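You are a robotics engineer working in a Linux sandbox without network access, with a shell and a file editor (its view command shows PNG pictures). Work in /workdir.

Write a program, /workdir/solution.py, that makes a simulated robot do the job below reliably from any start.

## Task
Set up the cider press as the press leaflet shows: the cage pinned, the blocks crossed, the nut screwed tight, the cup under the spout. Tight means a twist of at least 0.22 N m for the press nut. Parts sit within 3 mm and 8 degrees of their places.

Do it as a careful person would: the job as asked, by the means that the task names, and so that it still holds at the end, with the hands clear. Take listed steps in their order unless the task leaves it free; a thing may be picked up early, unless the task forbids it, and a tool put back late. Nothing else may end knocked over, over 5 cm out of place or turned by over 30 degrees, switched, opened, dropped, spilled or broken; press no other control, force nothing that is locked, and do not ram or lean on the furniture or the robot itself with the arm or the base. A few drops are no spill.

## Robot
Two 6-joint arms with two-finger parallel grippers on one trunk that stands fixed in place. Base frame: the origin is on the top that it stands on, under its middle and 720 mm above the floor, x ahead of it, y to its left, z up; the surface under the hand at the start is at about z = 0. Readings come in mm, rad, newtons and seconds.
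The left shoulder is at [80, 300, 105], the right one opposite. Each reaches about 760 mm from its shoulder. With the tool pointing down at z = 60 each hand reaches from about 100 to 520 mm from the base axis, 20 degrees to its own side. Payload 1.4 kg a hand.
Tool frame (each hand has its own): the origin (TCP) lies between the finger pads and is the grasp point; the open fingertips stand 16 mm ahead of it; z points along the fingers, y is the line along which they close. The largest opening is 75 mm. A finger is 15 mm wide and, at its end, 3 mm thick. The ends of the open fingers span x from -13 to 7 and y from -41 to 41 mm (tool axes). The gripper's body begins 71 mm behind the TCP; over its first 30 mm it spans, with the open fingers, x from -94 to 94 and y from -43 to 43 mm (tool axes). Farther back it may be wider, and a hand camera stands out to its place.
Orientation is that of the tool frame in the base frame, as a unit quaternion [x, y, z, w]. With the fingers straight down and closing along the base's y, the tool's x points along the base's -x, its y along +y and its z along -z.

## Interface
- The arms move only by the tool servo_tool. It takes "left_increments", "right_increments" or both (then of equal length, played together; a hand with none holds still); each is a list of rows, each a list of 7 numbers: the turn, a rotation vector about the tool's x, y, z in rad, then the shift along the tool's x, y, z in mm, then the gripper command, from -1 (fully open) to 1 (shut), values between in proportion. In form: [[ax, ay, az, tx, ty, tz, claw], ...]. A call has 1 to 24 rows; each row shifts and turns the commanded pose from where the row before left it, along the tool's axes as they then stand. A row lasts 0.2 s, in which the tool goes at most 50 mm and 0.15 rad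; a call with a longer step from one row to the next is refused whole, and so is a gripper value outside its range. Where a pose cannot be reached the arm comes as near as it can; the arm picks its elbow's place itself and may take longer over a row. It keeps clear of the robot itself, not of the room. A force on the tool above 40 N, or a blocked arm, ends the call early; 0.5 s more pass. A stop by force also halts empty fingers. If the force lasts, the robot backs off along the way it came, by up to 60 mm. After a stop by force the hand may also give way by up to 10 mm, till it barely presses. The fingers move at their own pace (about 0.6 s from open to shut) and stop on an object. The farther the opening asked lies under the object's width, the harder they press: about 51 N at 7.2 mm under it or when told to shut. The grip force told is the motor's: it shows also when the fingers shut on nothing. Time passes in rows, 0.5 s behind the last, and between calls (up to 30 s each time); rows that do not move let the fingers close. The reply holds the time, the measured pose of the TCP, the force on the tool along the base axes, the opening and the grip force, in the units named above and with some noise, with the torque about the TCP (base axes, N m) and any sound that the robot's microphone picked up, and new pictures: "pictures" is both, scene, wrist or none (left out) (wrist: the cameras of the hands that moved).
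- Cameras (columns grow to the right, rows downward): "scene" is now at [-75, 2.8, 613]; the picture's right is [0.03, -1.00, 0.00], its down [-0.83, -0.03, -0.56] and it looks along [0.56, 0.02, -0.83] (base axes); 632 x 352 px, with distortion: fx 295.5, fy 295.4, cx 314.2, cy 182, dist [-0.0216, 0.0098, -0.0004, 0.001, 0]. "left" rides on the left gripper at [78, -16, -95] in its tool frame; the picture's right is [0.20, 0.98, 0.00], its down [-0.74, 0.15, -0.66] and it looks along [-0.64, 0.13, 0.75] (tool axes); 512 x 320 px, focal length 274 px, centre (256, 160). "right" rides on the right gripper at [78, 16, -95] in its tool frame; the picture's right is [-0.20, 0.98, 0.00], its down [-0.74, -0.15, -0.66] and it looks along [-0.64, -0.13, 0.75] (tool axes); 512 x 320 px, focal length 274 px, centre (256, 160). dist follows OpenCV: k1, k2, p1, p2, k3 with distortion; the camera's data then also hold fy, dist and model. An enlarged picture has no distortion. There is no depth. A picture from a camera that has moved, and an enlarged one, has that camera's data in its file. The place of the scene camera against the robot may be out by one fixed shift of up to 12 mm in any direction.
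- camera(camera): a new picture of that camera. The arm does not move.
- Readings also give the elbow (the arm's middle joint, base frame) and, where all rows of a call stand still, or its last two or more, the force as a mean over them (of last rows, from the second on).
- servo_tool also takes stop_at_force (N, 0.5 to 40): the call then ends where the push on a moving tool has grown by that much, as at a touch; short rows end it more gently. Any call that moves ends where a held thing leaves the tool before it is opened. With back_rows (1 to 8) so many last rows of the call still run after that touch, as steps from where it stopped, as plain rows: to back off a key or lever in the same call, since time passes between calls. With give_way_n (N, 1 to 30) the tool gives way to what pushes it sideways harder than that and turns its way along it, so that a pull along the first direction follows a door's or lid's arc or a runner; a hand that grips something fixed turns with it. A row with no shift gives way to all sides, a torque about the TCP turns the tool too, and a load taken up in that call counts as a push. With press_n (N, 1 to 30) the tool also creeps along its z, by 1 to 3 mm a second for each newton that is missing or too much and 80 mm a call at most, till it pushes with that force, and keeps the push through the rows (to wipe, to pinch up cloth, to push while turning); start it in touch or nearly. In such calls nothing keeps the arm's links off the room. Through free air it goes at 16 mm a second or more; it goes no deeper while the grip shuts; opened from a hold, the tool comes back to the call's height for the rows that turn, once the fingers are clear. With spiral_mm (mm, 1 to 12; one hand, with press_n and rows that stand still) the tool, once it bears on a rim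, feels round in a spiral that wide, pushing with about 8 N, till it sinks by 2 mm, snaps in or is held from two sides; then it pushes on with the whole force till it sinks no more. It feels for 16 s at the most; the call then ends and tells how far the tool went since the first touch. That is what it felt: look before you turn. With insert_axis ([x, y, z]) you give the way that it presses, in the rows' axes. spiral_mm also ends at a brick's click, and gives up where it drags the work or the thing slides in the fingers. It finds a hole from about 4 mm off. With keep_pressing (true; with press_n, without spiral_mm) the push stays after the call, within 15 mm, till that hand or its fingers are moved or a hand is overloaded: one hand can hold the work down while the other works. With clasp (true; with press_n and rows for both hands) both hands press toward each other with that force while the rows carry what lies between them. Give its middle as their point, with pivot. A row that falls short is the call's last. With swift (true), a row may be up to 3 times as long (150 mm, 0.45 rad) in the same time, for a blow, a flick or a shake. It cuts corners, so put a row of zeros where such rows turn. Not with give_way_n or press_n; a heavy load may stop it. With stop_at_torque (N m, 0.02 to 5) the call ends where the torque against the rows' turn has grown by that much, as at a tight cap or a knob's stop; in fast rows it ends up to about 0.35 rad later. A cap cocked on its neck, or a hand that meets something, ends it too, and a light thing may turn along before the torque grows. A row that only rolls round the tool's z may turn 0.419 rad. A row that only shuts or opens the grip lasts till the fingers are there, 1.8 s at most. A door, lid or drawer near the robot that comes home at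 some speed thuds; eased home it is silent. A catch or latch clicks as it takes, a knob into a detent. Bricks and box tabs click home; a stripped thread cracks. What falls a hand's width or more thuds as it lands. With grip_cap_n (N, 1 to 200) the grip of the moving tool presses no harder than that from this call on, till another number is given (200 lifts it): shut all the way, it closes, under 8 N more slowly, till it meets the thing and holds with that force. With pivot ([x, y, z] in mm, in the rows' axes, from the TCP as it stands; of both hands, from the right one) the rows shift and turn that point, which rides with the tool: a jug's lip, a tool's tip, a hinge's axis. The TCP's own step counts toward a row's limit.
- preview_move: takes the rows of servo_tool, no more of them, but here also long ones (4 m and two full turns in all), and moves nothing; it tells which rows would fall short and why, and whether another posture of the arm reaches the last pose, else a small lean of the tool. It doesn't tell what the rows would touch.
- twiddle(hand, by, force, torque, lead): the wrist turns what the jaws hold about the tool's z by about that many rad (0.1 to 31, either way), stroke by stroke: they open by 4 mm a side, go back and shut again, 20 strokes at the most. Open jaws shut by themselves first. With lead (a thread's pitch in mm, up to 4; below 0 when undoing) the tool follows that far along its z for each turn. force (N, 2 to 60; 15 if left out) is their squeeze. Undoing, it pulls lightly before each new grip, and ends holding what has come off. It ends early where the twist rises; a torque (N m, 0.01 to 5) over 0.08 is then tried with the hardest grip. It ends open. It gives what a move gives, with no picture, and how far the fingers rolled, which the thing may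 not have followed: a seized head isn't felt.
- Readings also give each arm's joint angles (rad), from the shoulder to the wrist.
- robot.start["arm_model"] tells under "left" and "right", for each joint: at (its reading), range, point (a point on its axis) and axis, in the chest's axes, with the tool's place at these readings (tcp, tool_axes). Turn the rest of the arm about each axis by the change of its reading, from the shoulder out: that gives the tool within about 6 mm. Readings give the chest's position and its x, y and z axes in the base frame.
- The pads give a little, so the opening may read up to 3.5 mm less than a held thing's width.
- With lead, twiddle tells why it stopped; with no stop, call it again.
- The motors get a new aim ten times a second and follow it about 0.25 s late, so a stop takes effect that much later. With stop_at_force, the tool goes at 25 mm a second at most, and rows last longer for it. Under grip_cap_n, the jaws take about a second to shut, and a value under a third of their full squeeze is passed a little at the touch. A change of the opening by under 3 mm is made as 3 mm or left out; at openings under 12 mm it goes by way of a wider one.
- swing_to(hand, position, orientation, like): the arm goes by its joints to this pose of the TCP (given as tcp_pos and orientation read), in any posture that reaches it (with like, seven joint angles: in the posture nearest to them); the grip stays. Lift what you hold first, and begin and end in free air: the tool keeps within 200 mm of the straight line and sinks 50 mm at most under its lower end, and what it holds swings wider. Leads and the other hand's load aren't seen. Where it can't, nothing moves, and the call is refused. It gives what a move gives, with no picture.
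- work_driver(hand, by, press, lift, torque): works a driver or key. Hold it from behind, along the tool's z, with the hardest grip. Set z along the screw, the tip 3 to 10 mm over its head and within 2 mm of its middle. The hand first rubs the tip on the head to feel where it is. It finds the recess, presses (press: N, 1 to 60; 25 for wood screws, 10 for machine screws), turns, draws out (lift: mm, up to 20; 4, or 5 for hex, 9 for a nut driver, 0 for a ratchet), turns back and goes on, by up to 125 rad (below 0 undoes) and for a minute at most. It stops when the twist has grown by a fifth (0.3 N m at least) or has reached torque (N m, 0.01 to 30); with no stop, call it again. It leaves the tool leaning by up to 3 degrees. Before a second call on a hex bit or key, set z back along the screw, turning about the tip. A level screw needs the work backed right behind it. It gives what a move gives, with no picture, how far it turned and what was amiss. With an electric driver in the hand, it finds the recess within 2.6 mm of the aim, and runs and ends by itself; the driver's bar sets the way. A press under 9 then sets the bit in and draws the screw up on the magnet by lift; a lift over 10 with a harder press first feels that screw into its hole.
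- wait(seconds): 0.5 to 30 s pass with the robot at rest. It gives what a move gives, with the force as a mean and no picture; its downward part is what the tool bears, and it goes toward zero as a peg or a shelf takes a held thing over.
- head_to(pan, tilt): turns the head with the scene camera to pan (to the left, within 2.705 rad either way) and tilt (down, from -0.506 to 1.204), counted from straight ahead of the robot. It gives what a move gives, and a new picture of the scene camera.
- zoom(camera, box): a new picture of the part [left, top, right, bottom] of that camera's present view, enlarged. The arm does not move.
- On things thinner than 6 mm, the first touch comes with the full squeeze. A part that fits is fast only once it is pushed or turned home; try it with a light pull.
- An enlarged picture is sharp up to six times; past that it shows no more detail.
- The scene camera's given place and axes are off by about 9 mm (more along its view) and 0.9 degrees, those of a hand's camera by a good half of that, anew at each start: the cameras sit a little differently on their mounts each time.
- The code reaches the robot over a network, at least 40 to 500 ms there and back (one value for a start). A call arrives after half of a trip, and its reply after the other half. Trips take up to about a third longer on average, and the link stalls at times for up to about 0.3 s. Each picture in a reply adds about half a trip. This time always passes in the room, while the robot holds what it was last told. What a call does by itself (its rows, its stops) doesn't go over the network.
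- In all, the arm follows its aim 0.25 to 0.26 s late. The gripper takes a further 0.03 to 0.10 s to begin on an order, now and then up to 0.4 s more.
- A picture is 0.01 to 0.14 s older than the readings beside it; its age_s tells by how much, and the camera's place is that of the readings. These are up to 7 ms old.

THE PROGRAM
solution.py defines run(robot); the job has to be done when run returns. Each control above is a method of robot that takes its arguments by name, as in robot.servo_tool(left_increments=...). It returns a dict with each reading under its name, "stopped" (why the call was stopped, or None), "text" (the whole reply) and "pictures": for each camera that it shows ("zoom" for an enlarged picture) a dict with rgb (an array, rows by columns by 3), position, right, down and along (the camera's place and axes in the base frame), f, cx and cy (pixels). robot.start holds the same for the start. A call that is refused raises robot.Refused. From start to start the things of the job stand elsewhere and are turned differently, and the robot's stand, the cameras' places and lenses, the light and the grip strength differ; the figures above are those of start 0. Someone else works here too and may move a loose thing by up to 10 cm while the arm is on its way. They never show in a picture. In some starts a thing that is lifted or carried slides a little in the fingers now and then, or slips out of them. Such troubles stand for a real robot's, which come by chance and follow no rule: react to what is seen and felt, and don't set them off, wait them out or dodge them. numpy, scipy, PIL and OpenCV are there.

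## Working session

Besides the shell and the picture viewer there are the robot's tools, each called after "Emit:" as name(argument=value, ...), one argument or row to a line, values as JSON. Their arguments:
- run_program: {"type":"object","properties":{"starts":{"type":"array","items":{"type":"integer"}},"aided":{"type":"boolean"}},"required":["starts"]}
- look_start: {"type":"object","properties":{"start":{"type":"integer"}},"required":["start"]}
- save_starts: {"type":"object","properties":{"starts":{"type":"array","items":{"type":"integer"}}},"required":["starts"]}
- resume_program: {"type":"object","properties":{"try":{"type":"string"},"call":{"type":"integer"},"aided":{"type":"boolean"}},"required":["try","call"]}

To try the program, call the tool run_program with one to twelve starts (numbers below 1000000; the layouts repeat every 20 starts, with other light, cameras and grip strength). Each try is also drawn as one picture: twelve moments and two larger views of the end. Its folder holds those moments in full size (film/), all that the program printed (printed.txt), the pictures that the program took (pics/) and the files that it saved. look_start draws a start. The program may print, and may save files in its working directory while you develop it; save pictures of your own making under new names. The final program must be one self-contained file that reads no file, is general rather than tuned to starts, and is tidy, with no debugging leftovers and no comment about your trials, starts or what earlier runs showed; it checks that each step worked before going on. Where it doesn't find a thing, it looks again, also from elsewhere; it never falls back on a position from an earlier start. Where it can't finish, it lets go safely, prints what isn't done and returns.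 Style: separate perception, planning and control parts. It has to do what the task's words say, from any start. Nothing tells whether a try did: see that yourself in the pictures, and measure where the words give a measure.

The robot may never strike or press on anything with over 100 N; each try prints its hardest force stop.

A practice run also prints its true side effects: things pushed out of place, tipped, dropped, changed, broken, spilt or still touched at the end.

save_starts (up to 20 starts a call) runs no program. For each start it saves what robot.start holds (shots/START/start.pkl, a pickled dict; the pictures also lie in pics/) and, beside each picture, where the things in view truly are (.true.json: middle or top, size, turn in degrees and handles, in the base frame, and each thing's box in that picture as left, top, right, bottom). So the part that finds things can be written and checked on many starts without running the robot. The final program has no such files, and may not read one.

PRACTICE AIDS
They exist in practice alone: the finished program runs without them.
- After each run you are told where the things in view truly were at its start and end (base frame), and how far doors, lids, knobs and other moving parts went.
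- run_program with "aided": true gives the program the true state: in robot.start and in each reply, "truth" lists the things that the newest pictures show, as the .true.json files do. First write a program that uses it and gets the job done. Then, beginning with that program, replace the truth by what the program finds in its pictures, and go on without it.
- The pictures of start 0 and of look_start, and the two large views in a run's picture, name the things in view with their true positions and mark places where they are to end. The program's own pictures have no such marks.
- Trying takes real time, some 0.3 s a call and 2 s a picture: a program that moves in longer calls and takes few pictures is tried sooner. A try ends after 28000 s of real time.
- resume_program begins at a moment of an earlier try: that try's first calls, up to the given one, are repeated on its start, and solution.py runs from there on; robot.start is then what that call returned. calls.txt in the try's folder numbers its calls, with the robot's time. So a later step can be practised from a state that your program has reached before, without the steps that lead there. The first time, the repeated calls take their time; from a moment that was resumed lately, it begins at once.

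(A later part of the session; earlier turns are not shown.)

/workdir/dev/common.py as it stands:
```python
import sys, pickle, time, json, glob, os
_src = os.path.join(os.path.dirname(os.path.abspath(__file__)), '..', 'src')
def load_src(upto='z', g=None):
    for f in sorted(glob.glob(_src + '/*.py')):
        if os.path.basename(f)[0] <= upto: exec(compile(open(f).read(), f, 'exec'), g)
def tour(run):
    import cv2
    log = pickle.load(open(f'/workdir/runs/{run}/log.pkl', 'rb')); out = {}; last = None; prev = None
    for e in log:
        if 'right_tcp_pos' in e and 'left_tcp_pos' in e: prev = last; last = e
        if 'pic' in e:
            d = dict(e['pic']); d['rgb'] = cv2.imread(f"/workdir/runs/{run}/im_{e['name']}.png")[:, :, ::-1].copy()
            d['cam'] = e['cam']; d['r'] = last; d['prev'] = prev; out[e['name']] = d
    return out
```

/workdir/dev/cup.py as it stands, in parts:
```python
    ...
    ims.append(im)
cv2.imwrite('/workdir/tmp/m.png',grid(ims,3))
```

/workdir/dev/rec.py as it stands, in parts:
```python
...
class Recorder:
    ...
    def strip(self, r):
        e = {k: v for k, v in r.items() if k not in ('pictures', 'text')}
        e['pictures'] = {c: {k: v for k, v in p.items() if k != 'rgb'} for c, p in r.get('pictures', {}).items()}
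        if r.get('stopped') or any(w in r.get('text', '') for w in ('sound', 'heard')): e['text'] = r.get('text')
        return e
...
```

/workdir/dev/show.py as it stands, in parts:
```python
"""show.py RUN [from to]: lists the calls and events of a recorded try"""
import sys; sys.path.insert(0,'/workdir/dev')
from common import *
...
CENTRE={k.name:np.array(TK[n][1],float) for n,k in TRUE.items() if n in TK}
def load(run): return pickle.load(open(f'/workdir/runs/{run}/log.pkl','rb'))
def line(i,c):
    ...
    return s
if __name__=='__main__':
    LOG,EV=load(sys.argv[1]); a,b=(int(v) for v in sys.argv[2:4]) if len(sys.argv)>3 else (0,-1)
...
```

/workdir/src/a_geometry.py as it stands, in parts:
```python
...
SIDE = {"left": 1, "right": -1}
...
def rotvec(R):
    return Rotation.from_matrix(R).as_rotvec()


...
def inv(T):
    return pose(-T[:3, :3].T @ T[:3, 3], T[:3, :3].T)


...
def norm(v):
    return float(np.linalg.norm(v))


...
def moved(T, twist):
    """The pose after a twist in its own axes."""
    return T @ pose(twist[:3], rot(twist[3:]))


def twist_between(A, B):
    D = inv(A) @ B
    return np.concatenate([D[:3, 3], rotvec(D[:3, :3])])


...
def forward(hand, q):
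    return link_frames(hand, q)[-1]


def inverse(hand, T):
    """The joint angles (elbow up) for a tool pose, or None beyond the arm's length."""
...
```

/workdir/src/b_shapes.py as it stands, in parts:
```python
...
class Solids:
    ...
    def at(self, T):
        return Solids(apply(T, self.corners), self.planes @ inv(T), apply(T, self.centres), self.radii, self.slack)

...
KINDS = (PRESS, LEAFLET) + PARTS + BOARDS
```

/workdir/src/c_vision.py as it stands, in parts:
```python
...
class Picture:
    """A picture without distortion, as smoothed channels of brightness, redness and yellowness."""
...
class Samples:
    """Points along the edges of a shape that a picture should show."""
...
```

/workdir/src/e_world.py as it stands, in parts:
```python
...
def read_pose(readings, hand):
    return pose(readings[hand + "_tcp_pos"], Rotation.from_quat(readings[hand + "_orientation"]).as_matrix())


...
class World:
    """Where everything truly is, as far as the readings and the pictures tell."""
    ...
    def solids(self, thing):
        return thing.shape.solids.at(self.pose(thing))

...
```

```bash
cd /workdir; python3 dev/show.py 008_start13 246 341 | grep -v "zoom\|camera="; cat > dev/replay.py <<'EOF'
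"""Replays a recorded try offline: Replay(run) is a robot that gives the recorded replies."""
import sys; sys.path.insert(0,'/workdir/dev')
from common import *
import cv2
class Ended(Exception): pass
def pic_files(run):
    LOG,EV=pickle.load(open(f'/workdir/runs/{run}/log.pkl','rb')); files=sorted(glob.glob(f'/workdir/runs/{run}/pics/*.png'),key=lambda f:int(os.path.basename(f).split('_')[0])); out={}; k=0
    for i,(n,kw,r) in enumerate(LOG):
        P=r.get('pictures',{})
        for f in files[k:k+len(P)]:
            c=os.path.basename(f)[:-4].split('_')[1]; assert c in P,(i,f); out[i,c]=f
        k+=len(P)
    return LOG,EV,out
class Replay:
    class Refused(Exception): pass
    def __init__(s,run,upto=10**9):
        s.LOG,s.EV,s.files=pic_files(run); s.i=0; s.upto=upto; s.start=s.reply(0)
    def reply(s,i):
        r=dict(s.LOG[i][2]); r['pictures']={c:{**p,'rgb':cv2.imread(s.files[i,c])[:,:,::-1].copy()} for c,p in r.get('pictures',{}).items()}; r.setdefault('text',''); return r
    def __getattr__(s,name):
        def call(**kw):
            if s.i+1>=min(len(s.LOG),s.upto+1) or s.LOG[s.i+1][0]!=name: raise Ended((s.i,name))
            s.i+=1
            if 'refused' in s.LOG[s.i][2]: raise s.Refused(s.LOG[s.i][2]['refused'])
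            return s.reply(s.i)
        return call
if __name__=='__main__':
    # replay.py RUN cols scale calls...: montage with the estimate (after that picture) drawn in
    load_src('z',globals()); import numpy as np
    run=sys.argv[1]; R=Replay(run); cols=int(sys.argv[2]); sc=float(sys.argv[3]); BY={k.name:k for k in KINDS}; ims=[]
    W=World(R.start)
    for i in map(int,sys.argv[4:]):
        r=R.reply(i); c,d=list(r['pictures'].items())[0]; P=Picture(d,'scene' if c=='zoom' else c)
        e=[e for e in R.EV if e['call']==i and e['tag']=='<observe' and 'eye' in e]
        im=cv2.resize(P.rgb[:,:,::-1],None,fx=sc,fy=sc,interpolation=cv2.INTER_CUBIC); im=np.clip((im/255.)**0.7*270,0,255).astype('u1')
        if e:
            th=[(BY[n].shape,T) for n,T,h,l in e[0]['things'] if not l]
            for sh,T in th:
                s=Samples(sh,T,P,e[0]['eye'],[(o.solids.at(X),-0.3) for o,X in th if X is not T],most=250)
                for p in s.pixels: cv2.circle(im,tuple(np.round((p+0.5)*sc*4-2).astype(int)),3,(0,255,0),-1,cv2.LINE_AA,2)
        cv2.putText(im,str(i),(3,16),0,0.6,(0,255,255),2); ims.append(im)
    H=max(i.shape[0] for i in ims);Wd=max(i.shape[1] for i in ims)
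    ims=[cv2.copyMakeBorder(i,0,H-i.shape[0],0,Wd-i.shape[1],0) for i in ims]
    while len(ims)%cols: ims.append(np.zeros_like(ims[0]))
    cv2.imwrite('/workdir/tmp/m.png',np.vstack([np.hstack(ims[i:i+cols]) for i in range(0,len(ims),cols)]))
EOF
python3 dev/replay.py 008_start13 3 0.8 295 313 316 321 329 333
```

```text
246 servo_ t326 r n21 d173.9 -> [ 289.6 -164.4  247.1] F[ 0. -0. -1.] gap 31.6
248 servo_ t328 r n6 d3.9 -> [ 291.8 -162.6  248.1] F[-0.  1. -2.] gap 31.6
249 servo_ t329 r n5 d14.7 -> [ 292.1 -162.9  231.2] F[ 0. -0. -0.] gap 31.6 stop_at_force=18.0
251 servo_ t330 r n2 d1.8 -> [ 293.1 -163.5  232. ] F[-2.  2. -5.] gap 31.6
252 servo_ t331 r n2 d2.6 -> [ 291.9 -163.2  233.5] F[-0. -0. -4.] gap 31.6
254 servo_ t333 r n3 d7.9 -> [ 291.6 -163.5  228.8] F[ 1. -0. -1.] gap 31.6 stop_at_force=18.0
    255 >screw the press nut nut
256 servo_ t334 r n3 d3.0 -> [ 292.1 -162.2  225.6] F[ 2. -1.  1.] gap 31.6 stop_at_force=15
259 servo_ t338 r n14 d5.8 -> [ 288.9 -158.9  220.4] F[ 1. -1. -2.] gap 31.6
262 servo_ t341 r n14 d4.4 -> [ 289.4 -155.5  223. ] F[ 2. -3. -4.] gap 31.6
265 servo_ t342 r n1 d0.0 -> [ 290.8 -154.1  224.4] F[ 0. -2. -2.] gap 37.4
266 servo_ t345 r n10 d60.9 -> [ 291.7 -153.1  286.5] F[-0. -2. -6.] gap 37.4
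270 servo_ t347 r n1 d0.0 -> [ 291.1 -152.9  287.3] F[-1. -1. -2.] gap 0.0
271 servo_ t350 r n11 d44.1 -> [ 297.7 -132.8  250.1] F[0. 1. 2.] gap 0.0
273 servo_ t351 r n2 d5.0 -> [ 299.4 -131.5  245.2] F[ 0. -0.  0.] gap 0.0
274 servo_ t353 r n9 d27.3 -> [ 300.7 -131.2  216.5] F[2. 2. 2.] gap 0.0 stop_at_force=18.0
275 servo_ t357 r n15 d62.1 -> [ 290.7 -185.8  220. ] F[0. 0. 0.] gap 0.0
278 servo_ t361 r n17 d55.0 -> [ 284.4 -137.   208.5] F[-6. -1. -4.] gap 0.0
281 servo_ t365 r n17 d52.9 -> [ 295.8 -183.5  217. ] F[ 3. -1.  3.] gap 0.0
284 servo_ t369 r n17 d52.4 -> [ 282.7 -135.7  202.8] F[-4. -1. -4.] gap 0.0
287 servo_ t374 r n17 d53.7 -> [ 294.4 -184.7  212.2] F[ 2. -1.  3.] gap 0.0
290 servo_ t378 r n17 d53.8 -> [ 283.8 -136.6  200.2] F[-3. -1. -2.] gap 0.0
293 servo_ t383 r n22 d55.1 -> [ 311.2 -182.3  208.4] F[3. 2. 1.] gap 0.0 stop_at_force=16
294 servo_ t386 r n10 d32.7 -> [ 275.9 -192.6  204.4] F[-1. -3. -3.] gap 0.0 stop_at_force=16
297 servo_ t391 r n22 d66.0 -> [ 289.4 -134.5  202.8] F[-3.  0. -1.] gap 0.0 stop_at_force=16
300 servo_ t396 r n22 d56.1 -> [ 308.6 -183.2  209.9] F[2. 1. 2.] gap 0.0 stop_at_force=16
301 servo_ t398 r n9 d30.2 -> [ 273.5 -193.8  203.3] F[ 2. -0.  1.] gap 0.0 stop_at_force=16
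304 servo_ t404 r n22 d67.0 -> [ 283.6 -133.6  203.1] F[-2.  0. -1.] gap 0.0 stop_at_force=16
305 servo_ t405 r n6 d16.1 -> [ 300.9 -131.   205.5] F[-2. -0. -2.] gap 0.0 stop_at_force=16
308 servo_ t410 r n22 d61.8 -> [ 296.  -182.3  211. ] F[ 2. -1.  2.] gap 0.0 stop_at_force=16
311 servo_ t416 r n22 d53.5 -> [ 265.7 -139.4  200.8] F[-2. -1. -0.] gap 0.0 stop_at_force=16
312 servo_ t418 r n10 d34.9 -> [ 295.9 -131.1  204.2] F[-2.  0. -1.] gap 0.0 stop_at_force=16
315 servo_ t424 r n22 d59.7 -> [ 318.6 -158.4  218.1] F[6. 6. 0.] gap 0.0 stop_at_force=16
316 servo_ t427 r n15 d51.2 -> [ 254.6 -214.3  200.7] F[1. 1. 2.] gap 0.0 stop_at_force=16
319 servo_ t432 r n22 d73.3 -> [ 255.2 -166.7  206.3] F[-2. -7.  3.] gap 0.0 stop_at_force=16
320 servo_ t436 r n16 d56.5 -> [ 269.1 -143.9  213.4] F[-8. -7. 10.] gap 0.0 stop_at_force=16
323 servo_ t441 r n22 d57.2 -> [ 340.6 -151.1  200.6] F[ 0. -2.  2.] gap 0.0 stop_at_force=16
324 servo_ t446 r n19 d72.1 -> [ 289.1 -183.   202.3] F[ 3. -0.  2.] gap 0.0 stop_at_force=16
327 servo_ t451 r n22 d53.0 -> [ 262.8 -171.   207.4] F[-5. -9.  3.] gap 0.0 stop_at_force=16
328 servo_ t454 r n15 d53.9 -> [ 307.1 -101.8  211. ] F[-4. -3.  2.] gap 0.0 stop_at_force=16
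331 servo_ t456 r n4 d29.8 -> [ 299.  -115.8  223.4] F[-4. -4. -2.] gap 0.0
334 servo_ t459 r n12 d272.9 -> [ 367.2 -294.5  400.8] F[0. 1. 2.] gap 0.0Traceback (most recent call last):
  File "/workdir/dev/replay.py", line 33, in <module>
    r=R.reply(i); c,d=list(r['pictures'].items())[0]; P=Picture(d,'scene' if c=='zoom' else c)
                      ~~~~~~~~~~~~~~~~~~~~~~~~~~~^^^
IndexError: list index out of range
```

View /workdir/tmp/m.png

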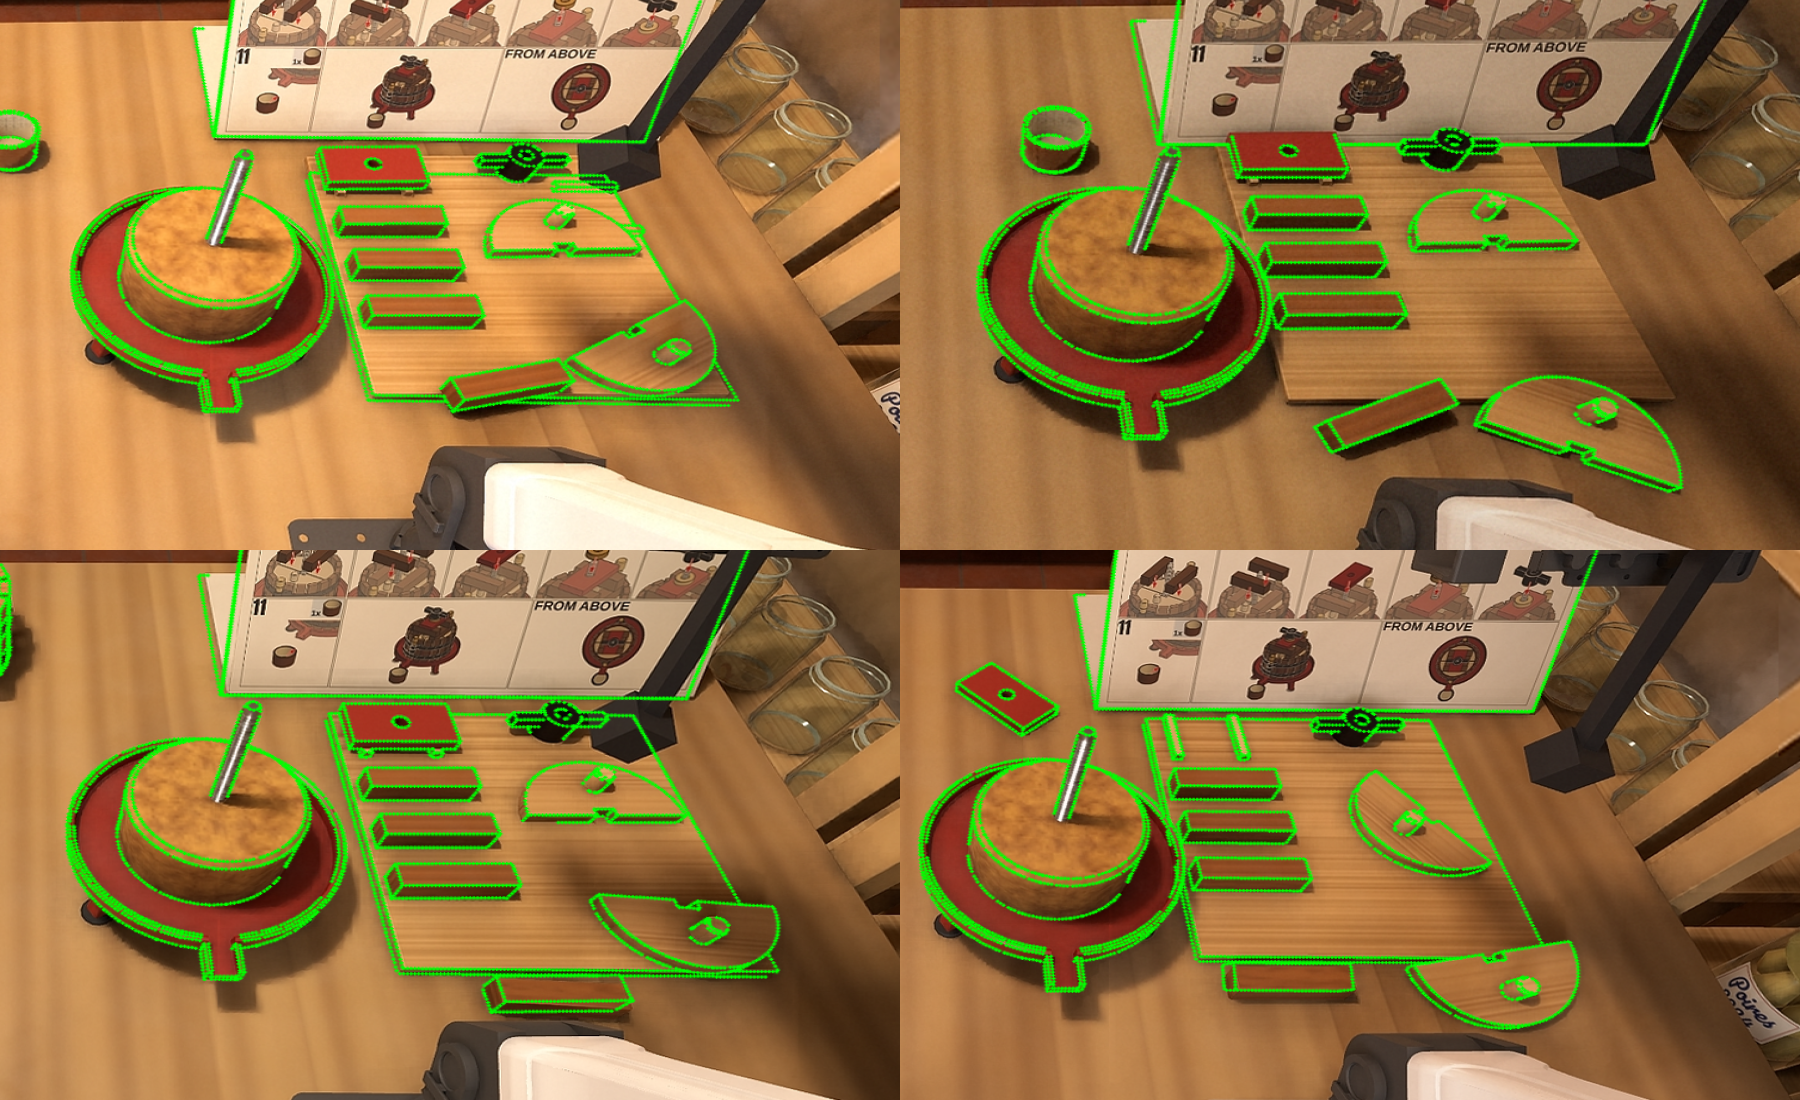

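```bash
cd /workdir; rm -f tmp/m.png
cat > dev/lagfit.py <<'EOF'
from show import *
np.set_printoptions(precision=1, suppress=True, linewidth=200)
def series(run,h):
    LOG,EV=load(run); s=LOG[0][2]; cmd=read_pose(s,h); out=[]; mount=inv(cmd)@Picture({**s['pictures'][h],'rgb':np.zeros((4,4,3),'u1')},h).told
    for i,(n,kw,r) in enumerate(LOG[1:],1):
        if 'refused' in r: continue
        if h+'_increments' in kw:
            qs=[inverse(h,cmd)]
            for row in kw[h+'_increments']: cmd=moved(cmd,np.array(row[3:6]+row[:3])); qs.append(inverse(h,cmd))
            if r.get('stopped'): break
            out.append(dict(i=i,kind='move',cmd=cmd,qs=qs,read=read_pose(r,h),t=r['clock'],F=r[h+'_ft_force'],M=r[h+'_wrist_torque'],slow='stop_at_force' in kw))
        elif n=='camera' and kw['camera']==h:
            out.append(dict(i=i,kind='cam',cmd=cmd,qs=[inverse(h,cmd)],read=Picture({**r['pictures'][h],'rgb':np.zeros((4,4,3),'u1')},h).told@inv(mount),t=r.get('clock',0),F=[0]*3,M=[0]*3,slow=False))
    return out
if __name__=='__main__':
    h=sys.argv[2]; prev=None
    for e in series(sys.argv[1],h):
        q=inverse(h,e['read'])
        if int(sys.argv[3])<=e['i']<=int(sys.argv[4]):
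            print('%3d %-4s n%2d'%(e['i'],e['kind'],len(e['qs'])-1),'dcmd',(1000*(e['qs'][-1]-e['qs'][0])).round(0).astype(int),'lag',(1000*(e['qs'][-1]-q)).round(0).astype(int),'mm',(e['cmd']-e['read'])[:3,3],'moved',norm((e['read']-prev)[:3,3]).__round__(1))
        prev=e['read']
EOF
cd dev; python3 lagfit.py 008_start4 right 35 68
```

```text
 35 move n17 dcmd [-158 1053 -256  483  707 1370] lag [1 3 0 4 3 6] mm [-0.7 -0.  -1. ] moved 351.6
 36 cam  n 0 dcmd [0 0 0 0 0 0] lag [ 1 10 -9 11  4  7] mm [ 0.1 -0.  -1.1] moved 0.8
 37 move n 6 dcmd [ -70   28  100 -165   -1  -74] lag [-1 11 -2  3  0  2] mm [-0.6 -0.1 -3.9] moved 43.4
 38 cam  n 0 dcmd [0 0 0 0 0 0] lag [ 1 15 -8  7  2  2] mm [ 0.2  0.2 -3.8] moved 0.9
 39 move n 2 dcmd [ 0 14 -6  1  4  0] lag [-1  5 -7  2  3 -2] mm [ 0.8 -0.9 -0.1] moved 7.3
 40 move n 7 dcmd [ -2  12  65 -91   1  -4] lag [ 1  3  7 -6  3  0] mm [-1.1  0.2 -2.8] moved 17.7
 41 move n 2 dcmd [ 2 -1 13 -7  0  2] lag [2 4 0 1 2 4] mm [ 0.1  0.5 -1.2] moved 5.3
 42 move n 1 dcmd [0 0 0 0 0 0] lag [ 2  3  2 -2  3  5] mm [ 0.1  0.5 -1.2] moved 0.0
 43 move n 6 dcmd [  0 -29 -78 107   0   0] lag [  2 -19 -12   5   5   4] mm [ 3.5 -0.6 11.1] moved 18.0
 44 cam  n 0 dcmd [0 0 0 0 0 0] lag [  3 -14 -18   8   5   6] mm [ 4.4 -0.3 10.5] moved 1.1
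 45 move n22 dcmd [  318  -449   -14   234  -800 -1307] lag [  3  -8 -11  -3  -5  -3] mm [1.7 1.8 5.8] moved 256.4
 46 move n17 dcmd [ 193 -275   85  124 -546 -864] lag [  7  -4  -1 -25 -11   7] mm [2.8 4.6 3.8] moved 146.4
 47 cam  n 0 dcmd [0 0 0 0 0 0] lag [ -1  -2  -1 -22 -16   0] mm [3.4 3.6 3.5] moved 1.2
 48 move n 5 dcmd [-21  11  16 -31 -37 -37] lag [  2  -2 -11 -15 -14   1] mm [2.6 3.6 5.9] moved 10.6
 49 move n 4 dcmd [  3 -23  72 -51   3   1] lag [  2  -7  -9 -13 -13  -2] mm [1.7 3.1 6.3] moved 13.0
 50 cam  n 0 dcmd [0 0 0 0 0 0] lag [ -6  -6  -9 -12 -19  -8] mm [2.5 2.1 6.4] moved 1.3
 51 move n 2 dcmd [-10  -8   9  -5  -8  -4] lag [ -2  -9  -6 -17 -16   2] mm [2.1 2.7 6.2] moved 2.3
 52 move n 1 dcmd [ 4 -2  2 -5  4  9] lag [  4 -12  -4 -21 -10  10] mm [1.7 3.2 6.2] moved 0.2
 53 cam  n 0 dcmd [0 0 0 0 0 0] lag [ -6  -7  -7 -15 -16   2] mm [2.7 1.7 6.3] moved 1.8
 54 move n 1 dcmd [-5 -2  4 -4 -4  1] lag [  0  -6  -9 -18 -13   7] mm [2.9 2.9 6.3] moved 1.8
 55 move n 1 dcmd [ 5  1 -1 -3  3  5] lag [  5  -7  -7 -22 -10  11] mm [2.6 3.8 6.1] moved 0.7
 56 move n 3 dcmd [  5 -12  43 -35   3   5] lag [  8   1   2 -19  -4   6] mm [1.9 3.7 0.8] moved 3.0
 57 cam  n 0 dcmd [0 0 0 0 0 0] lag [  0   1   4 -18 -12  -1] mm [2.5 2.7 0.7] moved 1.1
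 58 move n 3 dcmd [  0  -4  15 -12   0   0] lag [  6   6   7 -15  -6  -3] mm [ 1.8  3.  -2.2] moved 0.8
 59 cam  n 0 dcmd [0 0 0 0 0 0] lag [ -2   5  10 -16 -12  -7] mm [ 2.4  2.  -2.4] moved 1.2
 61 move n14 dcmd [ 285 -187  171 -279  690  912] lag [ 8 10  2 -1 -2  6] mm [-0.5  3.  -3.5] moved 4.6
 62 cam  n 0 dcmd [0 0 0 0 0 0] lag [ 2  7  8 -5 -7  4] mm [-0.2  2.1 -4. ] moved 1.1
 64 move n14 dcmd [ 261  238 -218  364  646  937] lag [ 3 17 -5  3 -9 11] mm [ 0.3  3.8 -3.7] moved 5.9
 65 cam  n 0 dcmd [0 0 0 0 0 0] lag [ 2 13  2 -2 -9  9] mm [ 0.2  3.3 -4.3] moved 0.9
 67 move n 1 dcmd [0 0 0 0 0 0] lag [  3  17  -4   1 -11  11] mm [ 0.3  4.1 -3.8] moved 1.0
 68 move n10 dcmd [  -2   23 -258  140    0   -2] lag [ 0 -4 -7  4  0 -4] mm [-0.7 -1.   2.5] moved 54.4
```

```bash
cd /workdir/dev; cat > t1.py <<'EOF'
from show import *
np.set_printoptions(precision=2, suppress=True, linewidth=200)
for run in ('008_start4','008_start6','008_start7','008_start11','008_start13'):
  LOG,EV=load(run)
  for h in SIDE:
    told=lambda r: Picture({**r['pictures'][h],'rgb':np.zeros((4,4,3),'u1')},h).told
    m0=inv(read_pose(LOG[0][2],h))@told(LOG[0][2]); D=[]
    for a,b in zip(LOG,LOG[1:]):
        if b[0]=='camera' and b[1]['camera']==h and a[0]=='servo_tool': D.append(twist_between(m0,inv(read_pose(a[2],h))@told(b[2]))*[1,1,1,1e3,1e3,1e3])
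    D=np.array(D); print(run,h,len(D),'m0',m0[:3,3],'median',np.median(D,0),'mad',1.48*np.median(abs(D-np.median(D,0)),0))
print(LOG[0][2]['pictures']['left'], b[2].keys(), [ (k,v) for k,v in LOG[36][2].items() if k!='truth'])
EOF
python3 t1.py
```

```text
008_start4 left 2 m0 [ 78.56 -16.62 -94.76] median [ 0.34  0.33  0.16  0.63 -1.84  0.21] mad [0.67 0.17 0.09 1.64 0.24 1.45]
008_start4 right 22 m0 [ 78.83  16.22 -94.93] median [ 0.79  0.36  0.35  1.24 -0.44 -1.08] mad [0.32 0.28 0.44 1.22 1.02 0.92]
008_start6 left 4 m0 [ 78.08 -15.47 -94.56] median [-0.18  0.03 -0.58 -0.53 -0.29 -0.  ] mad [0.32 0.34 0.75 0.32 0.76 0.38]
008_start6 right 26 m0 [ 77.21  17.12 -94.63] median [-0.83 -0.13  0.48  0.67  1.18  1.44] mad [0.57 0.4  0.3  0.91 0.76 1.23]
008_start7 left 21 m0 [ 77.49 -15.42 -95.  ] median [ 0.08 -0.33 -0.11  0.18  0.05  1.33] mad [0.23 0.28 0.39 0.8  1.15 0.67]
008_start7 right 26 m0 [ 76.81  16.15 -94.97] median [-0.02 -0.67  0.13 -0.88  0.77  0.17] mad [0.52 0.3  0.14 0.94 0.71 0.93]
008_start11 left 36 m0 [ 78.82 -15.87 -94.87] median [-0.84  0.34 -0.19 -0.43 -0.19 -1.57] mad [0.41 0.1  0.22 1.15 1.02 0.84]
008_start11 right 10 m0 [ 78.17  17.17 -94.6 ] median [ 0.26  0.38  0.2   1.23 -0.17 -0.62] mad [0.33 0.29 0.74 1.09 1.02 0.94]
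008_start13 left 2 m0 [ 76.9  -16.82 -94.99] median [ 0.69 -0.61 -0.27 -0.34  1.85 -1.84] mad [1.32 0.3  0.28 1.46 2.87 0.8 ]
008_start13 right 92 m0 [ 78.57  14.77 -94.72] median [ 1.27  0.62  0.3   2.29  0.81 -0.3 ] mad [0.95 1.02 0.71 1.85 1.08 1.  ]
{'position': array([323.4, 279.8, 209.4]), 'right': array([-0.2 ,  0.98, -0.  ]), 'down': array([0.74, 0.16, 0.65]), 'along': array([ 0.64,  0.13, -0.76]), 'f': 274.1, 'cx': 256.0, 'cy': 160.0, 'age_s': 0.027} dict_keys(['stopped', '3.09 times; it has an f, cx and cy of its own', 'truth', 'pictures']) [('stopped', None), ('clock', 67.8), ('left_tcp_pos', [366.7, 284.8, 420.5]), ('left_orientation', [0.002, 0.755, -0.038, 0.654]), ('left_ft_force', [-0.4, 0.3, 0.5]), ('left_wrist_torque', [-0.02, 0.02, -0.06]), ('left_finger_gap', 74.9), ('left_grip_force', 0.0), ('left_joint angles', [0.021, -0.536, 0.0, 1.63, 0.618, 1.531, 0.051]), ('left_elbow', [-55.0, 301.7, 331.9]), ('right_tcp_pos', [328.3, -161.2, 168.7]), ('right_orientation', [0.743, 0.565, 0.274, -0.23]), ('right_ft_force', [1.6, 0.1, -0.1]), ('right_wrist_torque', [-0.01, 0.04, -0.03]), ('right_finger_gap', 14.4), ('right_grip_force', 57.0), ('right_joint angles', [-0.005, -0.19, 0.0, 2.115, 1.025, 0.859, 1.909]), ('right_elbow', [30.0, -299.9, 364.1]), ("right joints allow a turn about the tool's z of", [0.0, -4.189]), ('chest position', [0.0, 0.1, 105.1]), ('chest axes', [[1.0, 0.0, 0.0], [0.0, 1.0, 0.0], [0.0, 0.0, 1.0]]), ('head pan, tilt', [0.0, 1.0]), ('pictures', {})]
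```

```bash
cd /workdir/dev; cat > t1.py <<'EOF'
from show import *
np.set_printoptions(precision=2, suppress=True, linewidth=200)
LOG,EV=load('008_start13'); h='right'
told=lambda r: Picture({**r['pictures'][h],'rgb':np.zeros((4,4,3),'u1')},h).told
print(repr(LOG[0][2]['pictures'][h]['right'].tolist()),LOG[0][2]['pictures'][h]['position'].tolist())
m0=inv(read_pose(LOG[0][2],h))@told(LOG[0][2]); m0[:3,3]=[78,16,-95]
for i,(a,b) in enumerate(zip(LOG,LOG[1:])):
    if b[0]=='camera' and b[1]['camera']==h and a[0]=='servo_tool' and i<125:
        T=read_pose(a[2],h); F=forward(h,np.delete(a[2][h+'_joint angles'],2)); C=told(b[2])@inv(m0)
        print(i,T[:3,3].round(0),'read-fk',(T-F)[:3,3],(rotvec(T[:3,:3]@F[:3,:3].T)*1e3).round(1),'cam-fk',(C-F)[:3,3],(rotvec(C[:3,:3]@F[:3,:3].T)*1e3).round(1))
EOF
python3 t1.py
```

```text
[0.2048, 0.9788, 0.0015] [322.8, -282.1, 216.9]
18 [ 175. -483.  120.] read-fk [ 0.36 -0.08  0.14] [-0.3 -1.   0.2] cam-fk [-0.1  -1.17 -0.09] [-1.1 -0.6  1.9]
20 [ 132. -144.  126.] read-fk [-0.11  0.33  0.43] [ 1.8  1.2 -1.8] cam-fk [ 0.08 -1.   -0.25] [2.7 0.9 0.3]
23 [ 194. -463.   97.] read-fk [ 0.27  0.13 -0.04] [-1.7 -0.1 -0.5] cam-fk [ 0.48 -1.28 -0.3 ] [-0.1 -3.8  1.3]
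25 [ 220. -456.   66.] read-fk [ 0.01  0.1  -0.04] [-0.5 -0.2  0.3] cam-fk [ 0.26 -1.17 -0.56] [ 1.7 -3.3  0.6]
31 [ 221. -455.   68.] read-fk [ 0.07 -0.18 -0.12] [-0.2  0.2 -0.5] cam-fk [ 0.06 -1.53 -0.51] [ 0.7 -2.4 -0.1]
33 [ 339. -163.  189.] read-fk [ 0.4   0.03 -0.19] [-0.7 -0.2  0.9] cam-fk [ 0.66 -1.22 -0.29] [ 2.3 -4.1  0.4]
36 [ 328. -161.  169.] read-fk [-0.36  0.15 -0.06] [-1.  -0.7  0.9] cam-fk [-0.08 -0.86 -0.38] [ 2.9 -3.   0.6]
40 [ 329. -165.  144.] read-fk [-0.2   0.28 -0.35] [ 0.3  1.9 -0.5] cam-fk [ 0.06 -0.91 -0.6 ] [ 3.1 -1.8  1.1]
43 [ 328. -162.  141.] read-fk [-0.05  0.09 -0.04] [ 0.9 -0.1 -0.6] cam-fk [ 0.29 -1.44 -0.43] [ 4.2 -2.2 -1.1]
46 [ 328. -164.  141.] read-fk [-0.03  0.04 -0.03] [-0.7  2.2 -0.2] cam-fk [ 0.3  -1.17 -0.31] [ 2.9 -2.  -0.4]
50 [ 327. -164.  137.] read-fk [0.03 0.04 0.08] [-0.2  0.5  2.3] cam-fk [ 0.26 -1.08 -0.47] [ 2.7 -3.   1.1]
53 [ 319. -191.  189.] read-fk [-0.07 -0.09 -0.24] [-2.5 -0.8 -1.5] cam-fk [ 0.15 -1.06 -0.49] [ 2.2 -2.9 -0.7]
57 [ 376. -448.  104.] read-fk [-0.15 -0.15  0.21] [-0.3 -2.  -0.5] cam-fk [-0.36 -1.91  0.  ] [-2.8 -1.2  0.8]
59 [ 377. -465.   66.] read-fk [ 0.09 -0.06  0.12] [ 0.8 -0.8 -1. ] cam-fk [-0.42 -1.3  -0.21] [-0.8 -0.7  0.1]
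65 [ 374. -467.   62.] read-fk [-0.06 -0.05 -0.32] [-0.7 -0.  -0. ] cam-fk [-0.69 -1.85 -0.7 ] [-1.3  0.  -0.4]
69 [ 246. -160.  192.] read-fk [-0.29  0.01 -0.1 ] [ 0.4  1.7 -0.7] cam-fk [-0.25 -1.21 -0.48] [ 3.4 -0.7  0.1]
71 [ 261. -160.  172.] read-fk [-0.12  0.09  0.01] [ 0.6 -0.3 -1.4] cam-fk [ 0.16 -1.14 -0.59] [ 4.  -1.4 -0.1]
75 [ 261. -162.  144.] read-fk [-0.39  0.21 -0.29] [ 1.3  3.  -0.9] cam-fk [-0.27 -0.74 -0.96] [3.5 0.7 1. ]
78 [ 261. -161.  143.] read-fk [-0.12 -0.07 -0.12] [ 1.1 -0.7  0.5] cam-fk [ 0.21 -1.16 -0.58] [ 4.  -1.5  0.6]
81 [ 261. -162.  144.] read-fk [-0.24  0.   -0.19] [-1.5 -0.3 -1. ] cam-fk [-0.   -1.39 -0.62] [ 2.9 -0.6 -0.6]
85 [ 260. -162.  139.] read-fk [-0.    0.21 -0.07] [0.2 2.3 1.5] cam-fk [-0.14 -0.72 -0.19] [ 4.2 -1.1  0.2]
88 [ 262. -161.  195.] read-fk [ 0.1  -0.09  0.16] [ 1.5  1.  -0.2] cam-fk [ 0.23 -0.98 -0.36] [ 4.3 -2.3  0. ]
91 [ 223. -351.  102.] read-fk [0.1  0.18 0.02] [-0.3 -1.3 -0.2] cam-fk [ 0.34 -1.07 -0.42] [ 4.3 -2.4  0.4]
93 [ 222. -356.   59.] read-fk [ 0.05 -0.08 -0.13] [-0.8  0.9  0.6] cam-fk [-0.11 -1.76 -0.58] [ 1.9 -1.6 -0.4]
99 [ 224. -357.   60.] read-fk [ 0.06 -0.19  0.28] [-0.1 -0.5 -0.8] cam-fk [-0.04 -1.81 -0.51] [ 3.4 -3.1 -2.3]
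102 [ 322. -125.  169.] read-fk [-0.23 -0.15  0.23] [-0.3 -0.6 -1.4] cam-fk [-0.39 -1.33 -0.45] [ 2.2  1.  -0.9]
104 [ 324. -126.  146.] read-fk [ 0.21 -0.33  0.47] [-0.9 -3.   0.9] cam-fk [-0.05 -1.39  0.06] [ 1.1 -0.6  1.2]
106 [ 324. -124.  142.] read-fk [ 0.28 -0.09  0.36] [ 1.5 -0.5  0. ] cam-fk [ 0.09 -1.58 -0.05] [ 1.7 -0.9 -0.9]
109 [ 318. -127.  194.] read-fk [ 0.07 -0.61 -0.64] [-0.7  0.6 -0.3] cam-fk [ 0.05 -1.63 -0.99] [-1.4  2.2 -0.7]
112 [ 281. -354.  102.] read-fk [ 0.15 -0.04  0.08] [-0.5  0.5 -2. ] cam-fk [ 0.26 -1.45 -0.72] [ 3.  -1.3 -0.2]
114 [ 277. -357.   57.] read-fk [-0.05  0.22 -0.2 ] [-0.1  0.3  0.7] cam-fk [-0.01 -1.1  -0.91] [ 4.2 -0.6  0.4]
119 [ 275. -360.   58.] read-fk [-0.71 -0.   -0.35] [0.7 3.6 3. ] cam-fk [-0.43 -1.17 -0.91] [3.8 1.4 2.4]
122 [ 321. -188.  169.] read-fk [-0.11  0.15 -0.05] [-0.6 -2.1  0.4] cam-fk [-0.25 -1.   -0.35] [ 1.3  0.2 -0.3]
124 [ 323. -186.  146.] read-fk [ 0.1  -0.67 -0.45] [-0.6  0.2 -0.1] cam-fk [-0.23 -1.4  -0.81] [0.3 2.  0.8]
```

```bash
cd /workdir; ls; wc -l src/*.py dev/*.py
```

```text
build.py
dev
old
pics
runs
shots
solution.py
src
start0
tmp
   164 src/a_geometry.py
   428 src/b_shapes.py
   254 src/c_vision.py
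   177 src/d_search.py
   236 src/e_world.py
   180 src/f_watch.py
   324 src/g_plan.py
   109 src/h_control.py
   231 src/i_job.py
    13 dev/armfit.py
    39 dev/armfit2.py
    50 dev/cal2.py
    19 dev/cal3.py
    12 dev/cal4.py
    14 dev/common.py
    31 dev/cup.py
    33 dev/det0.py
    70 dev/dims.py
    44 dev/exp8.py
    67 dev/explore.py
    45 dev/fake.py
    16 dev/fake1.py
    50 dev/fing.py
     2 dev/ident.py
    66 dev/kin.py
    20 dev/lag.py
    13 dev/lag2.py
    14 dev/lag3.py
    21 dev/lagfit.py
    14 dev/mont.py
    20 dev/ov.py
    28 dev/plan0.py
    21 dev/plan1.py
    48 dev/rec.py
    45 dev/replay.py
    25 dev/show.py
    31 dev/surv.py
    10 dev/t1.py
  2984 total
```

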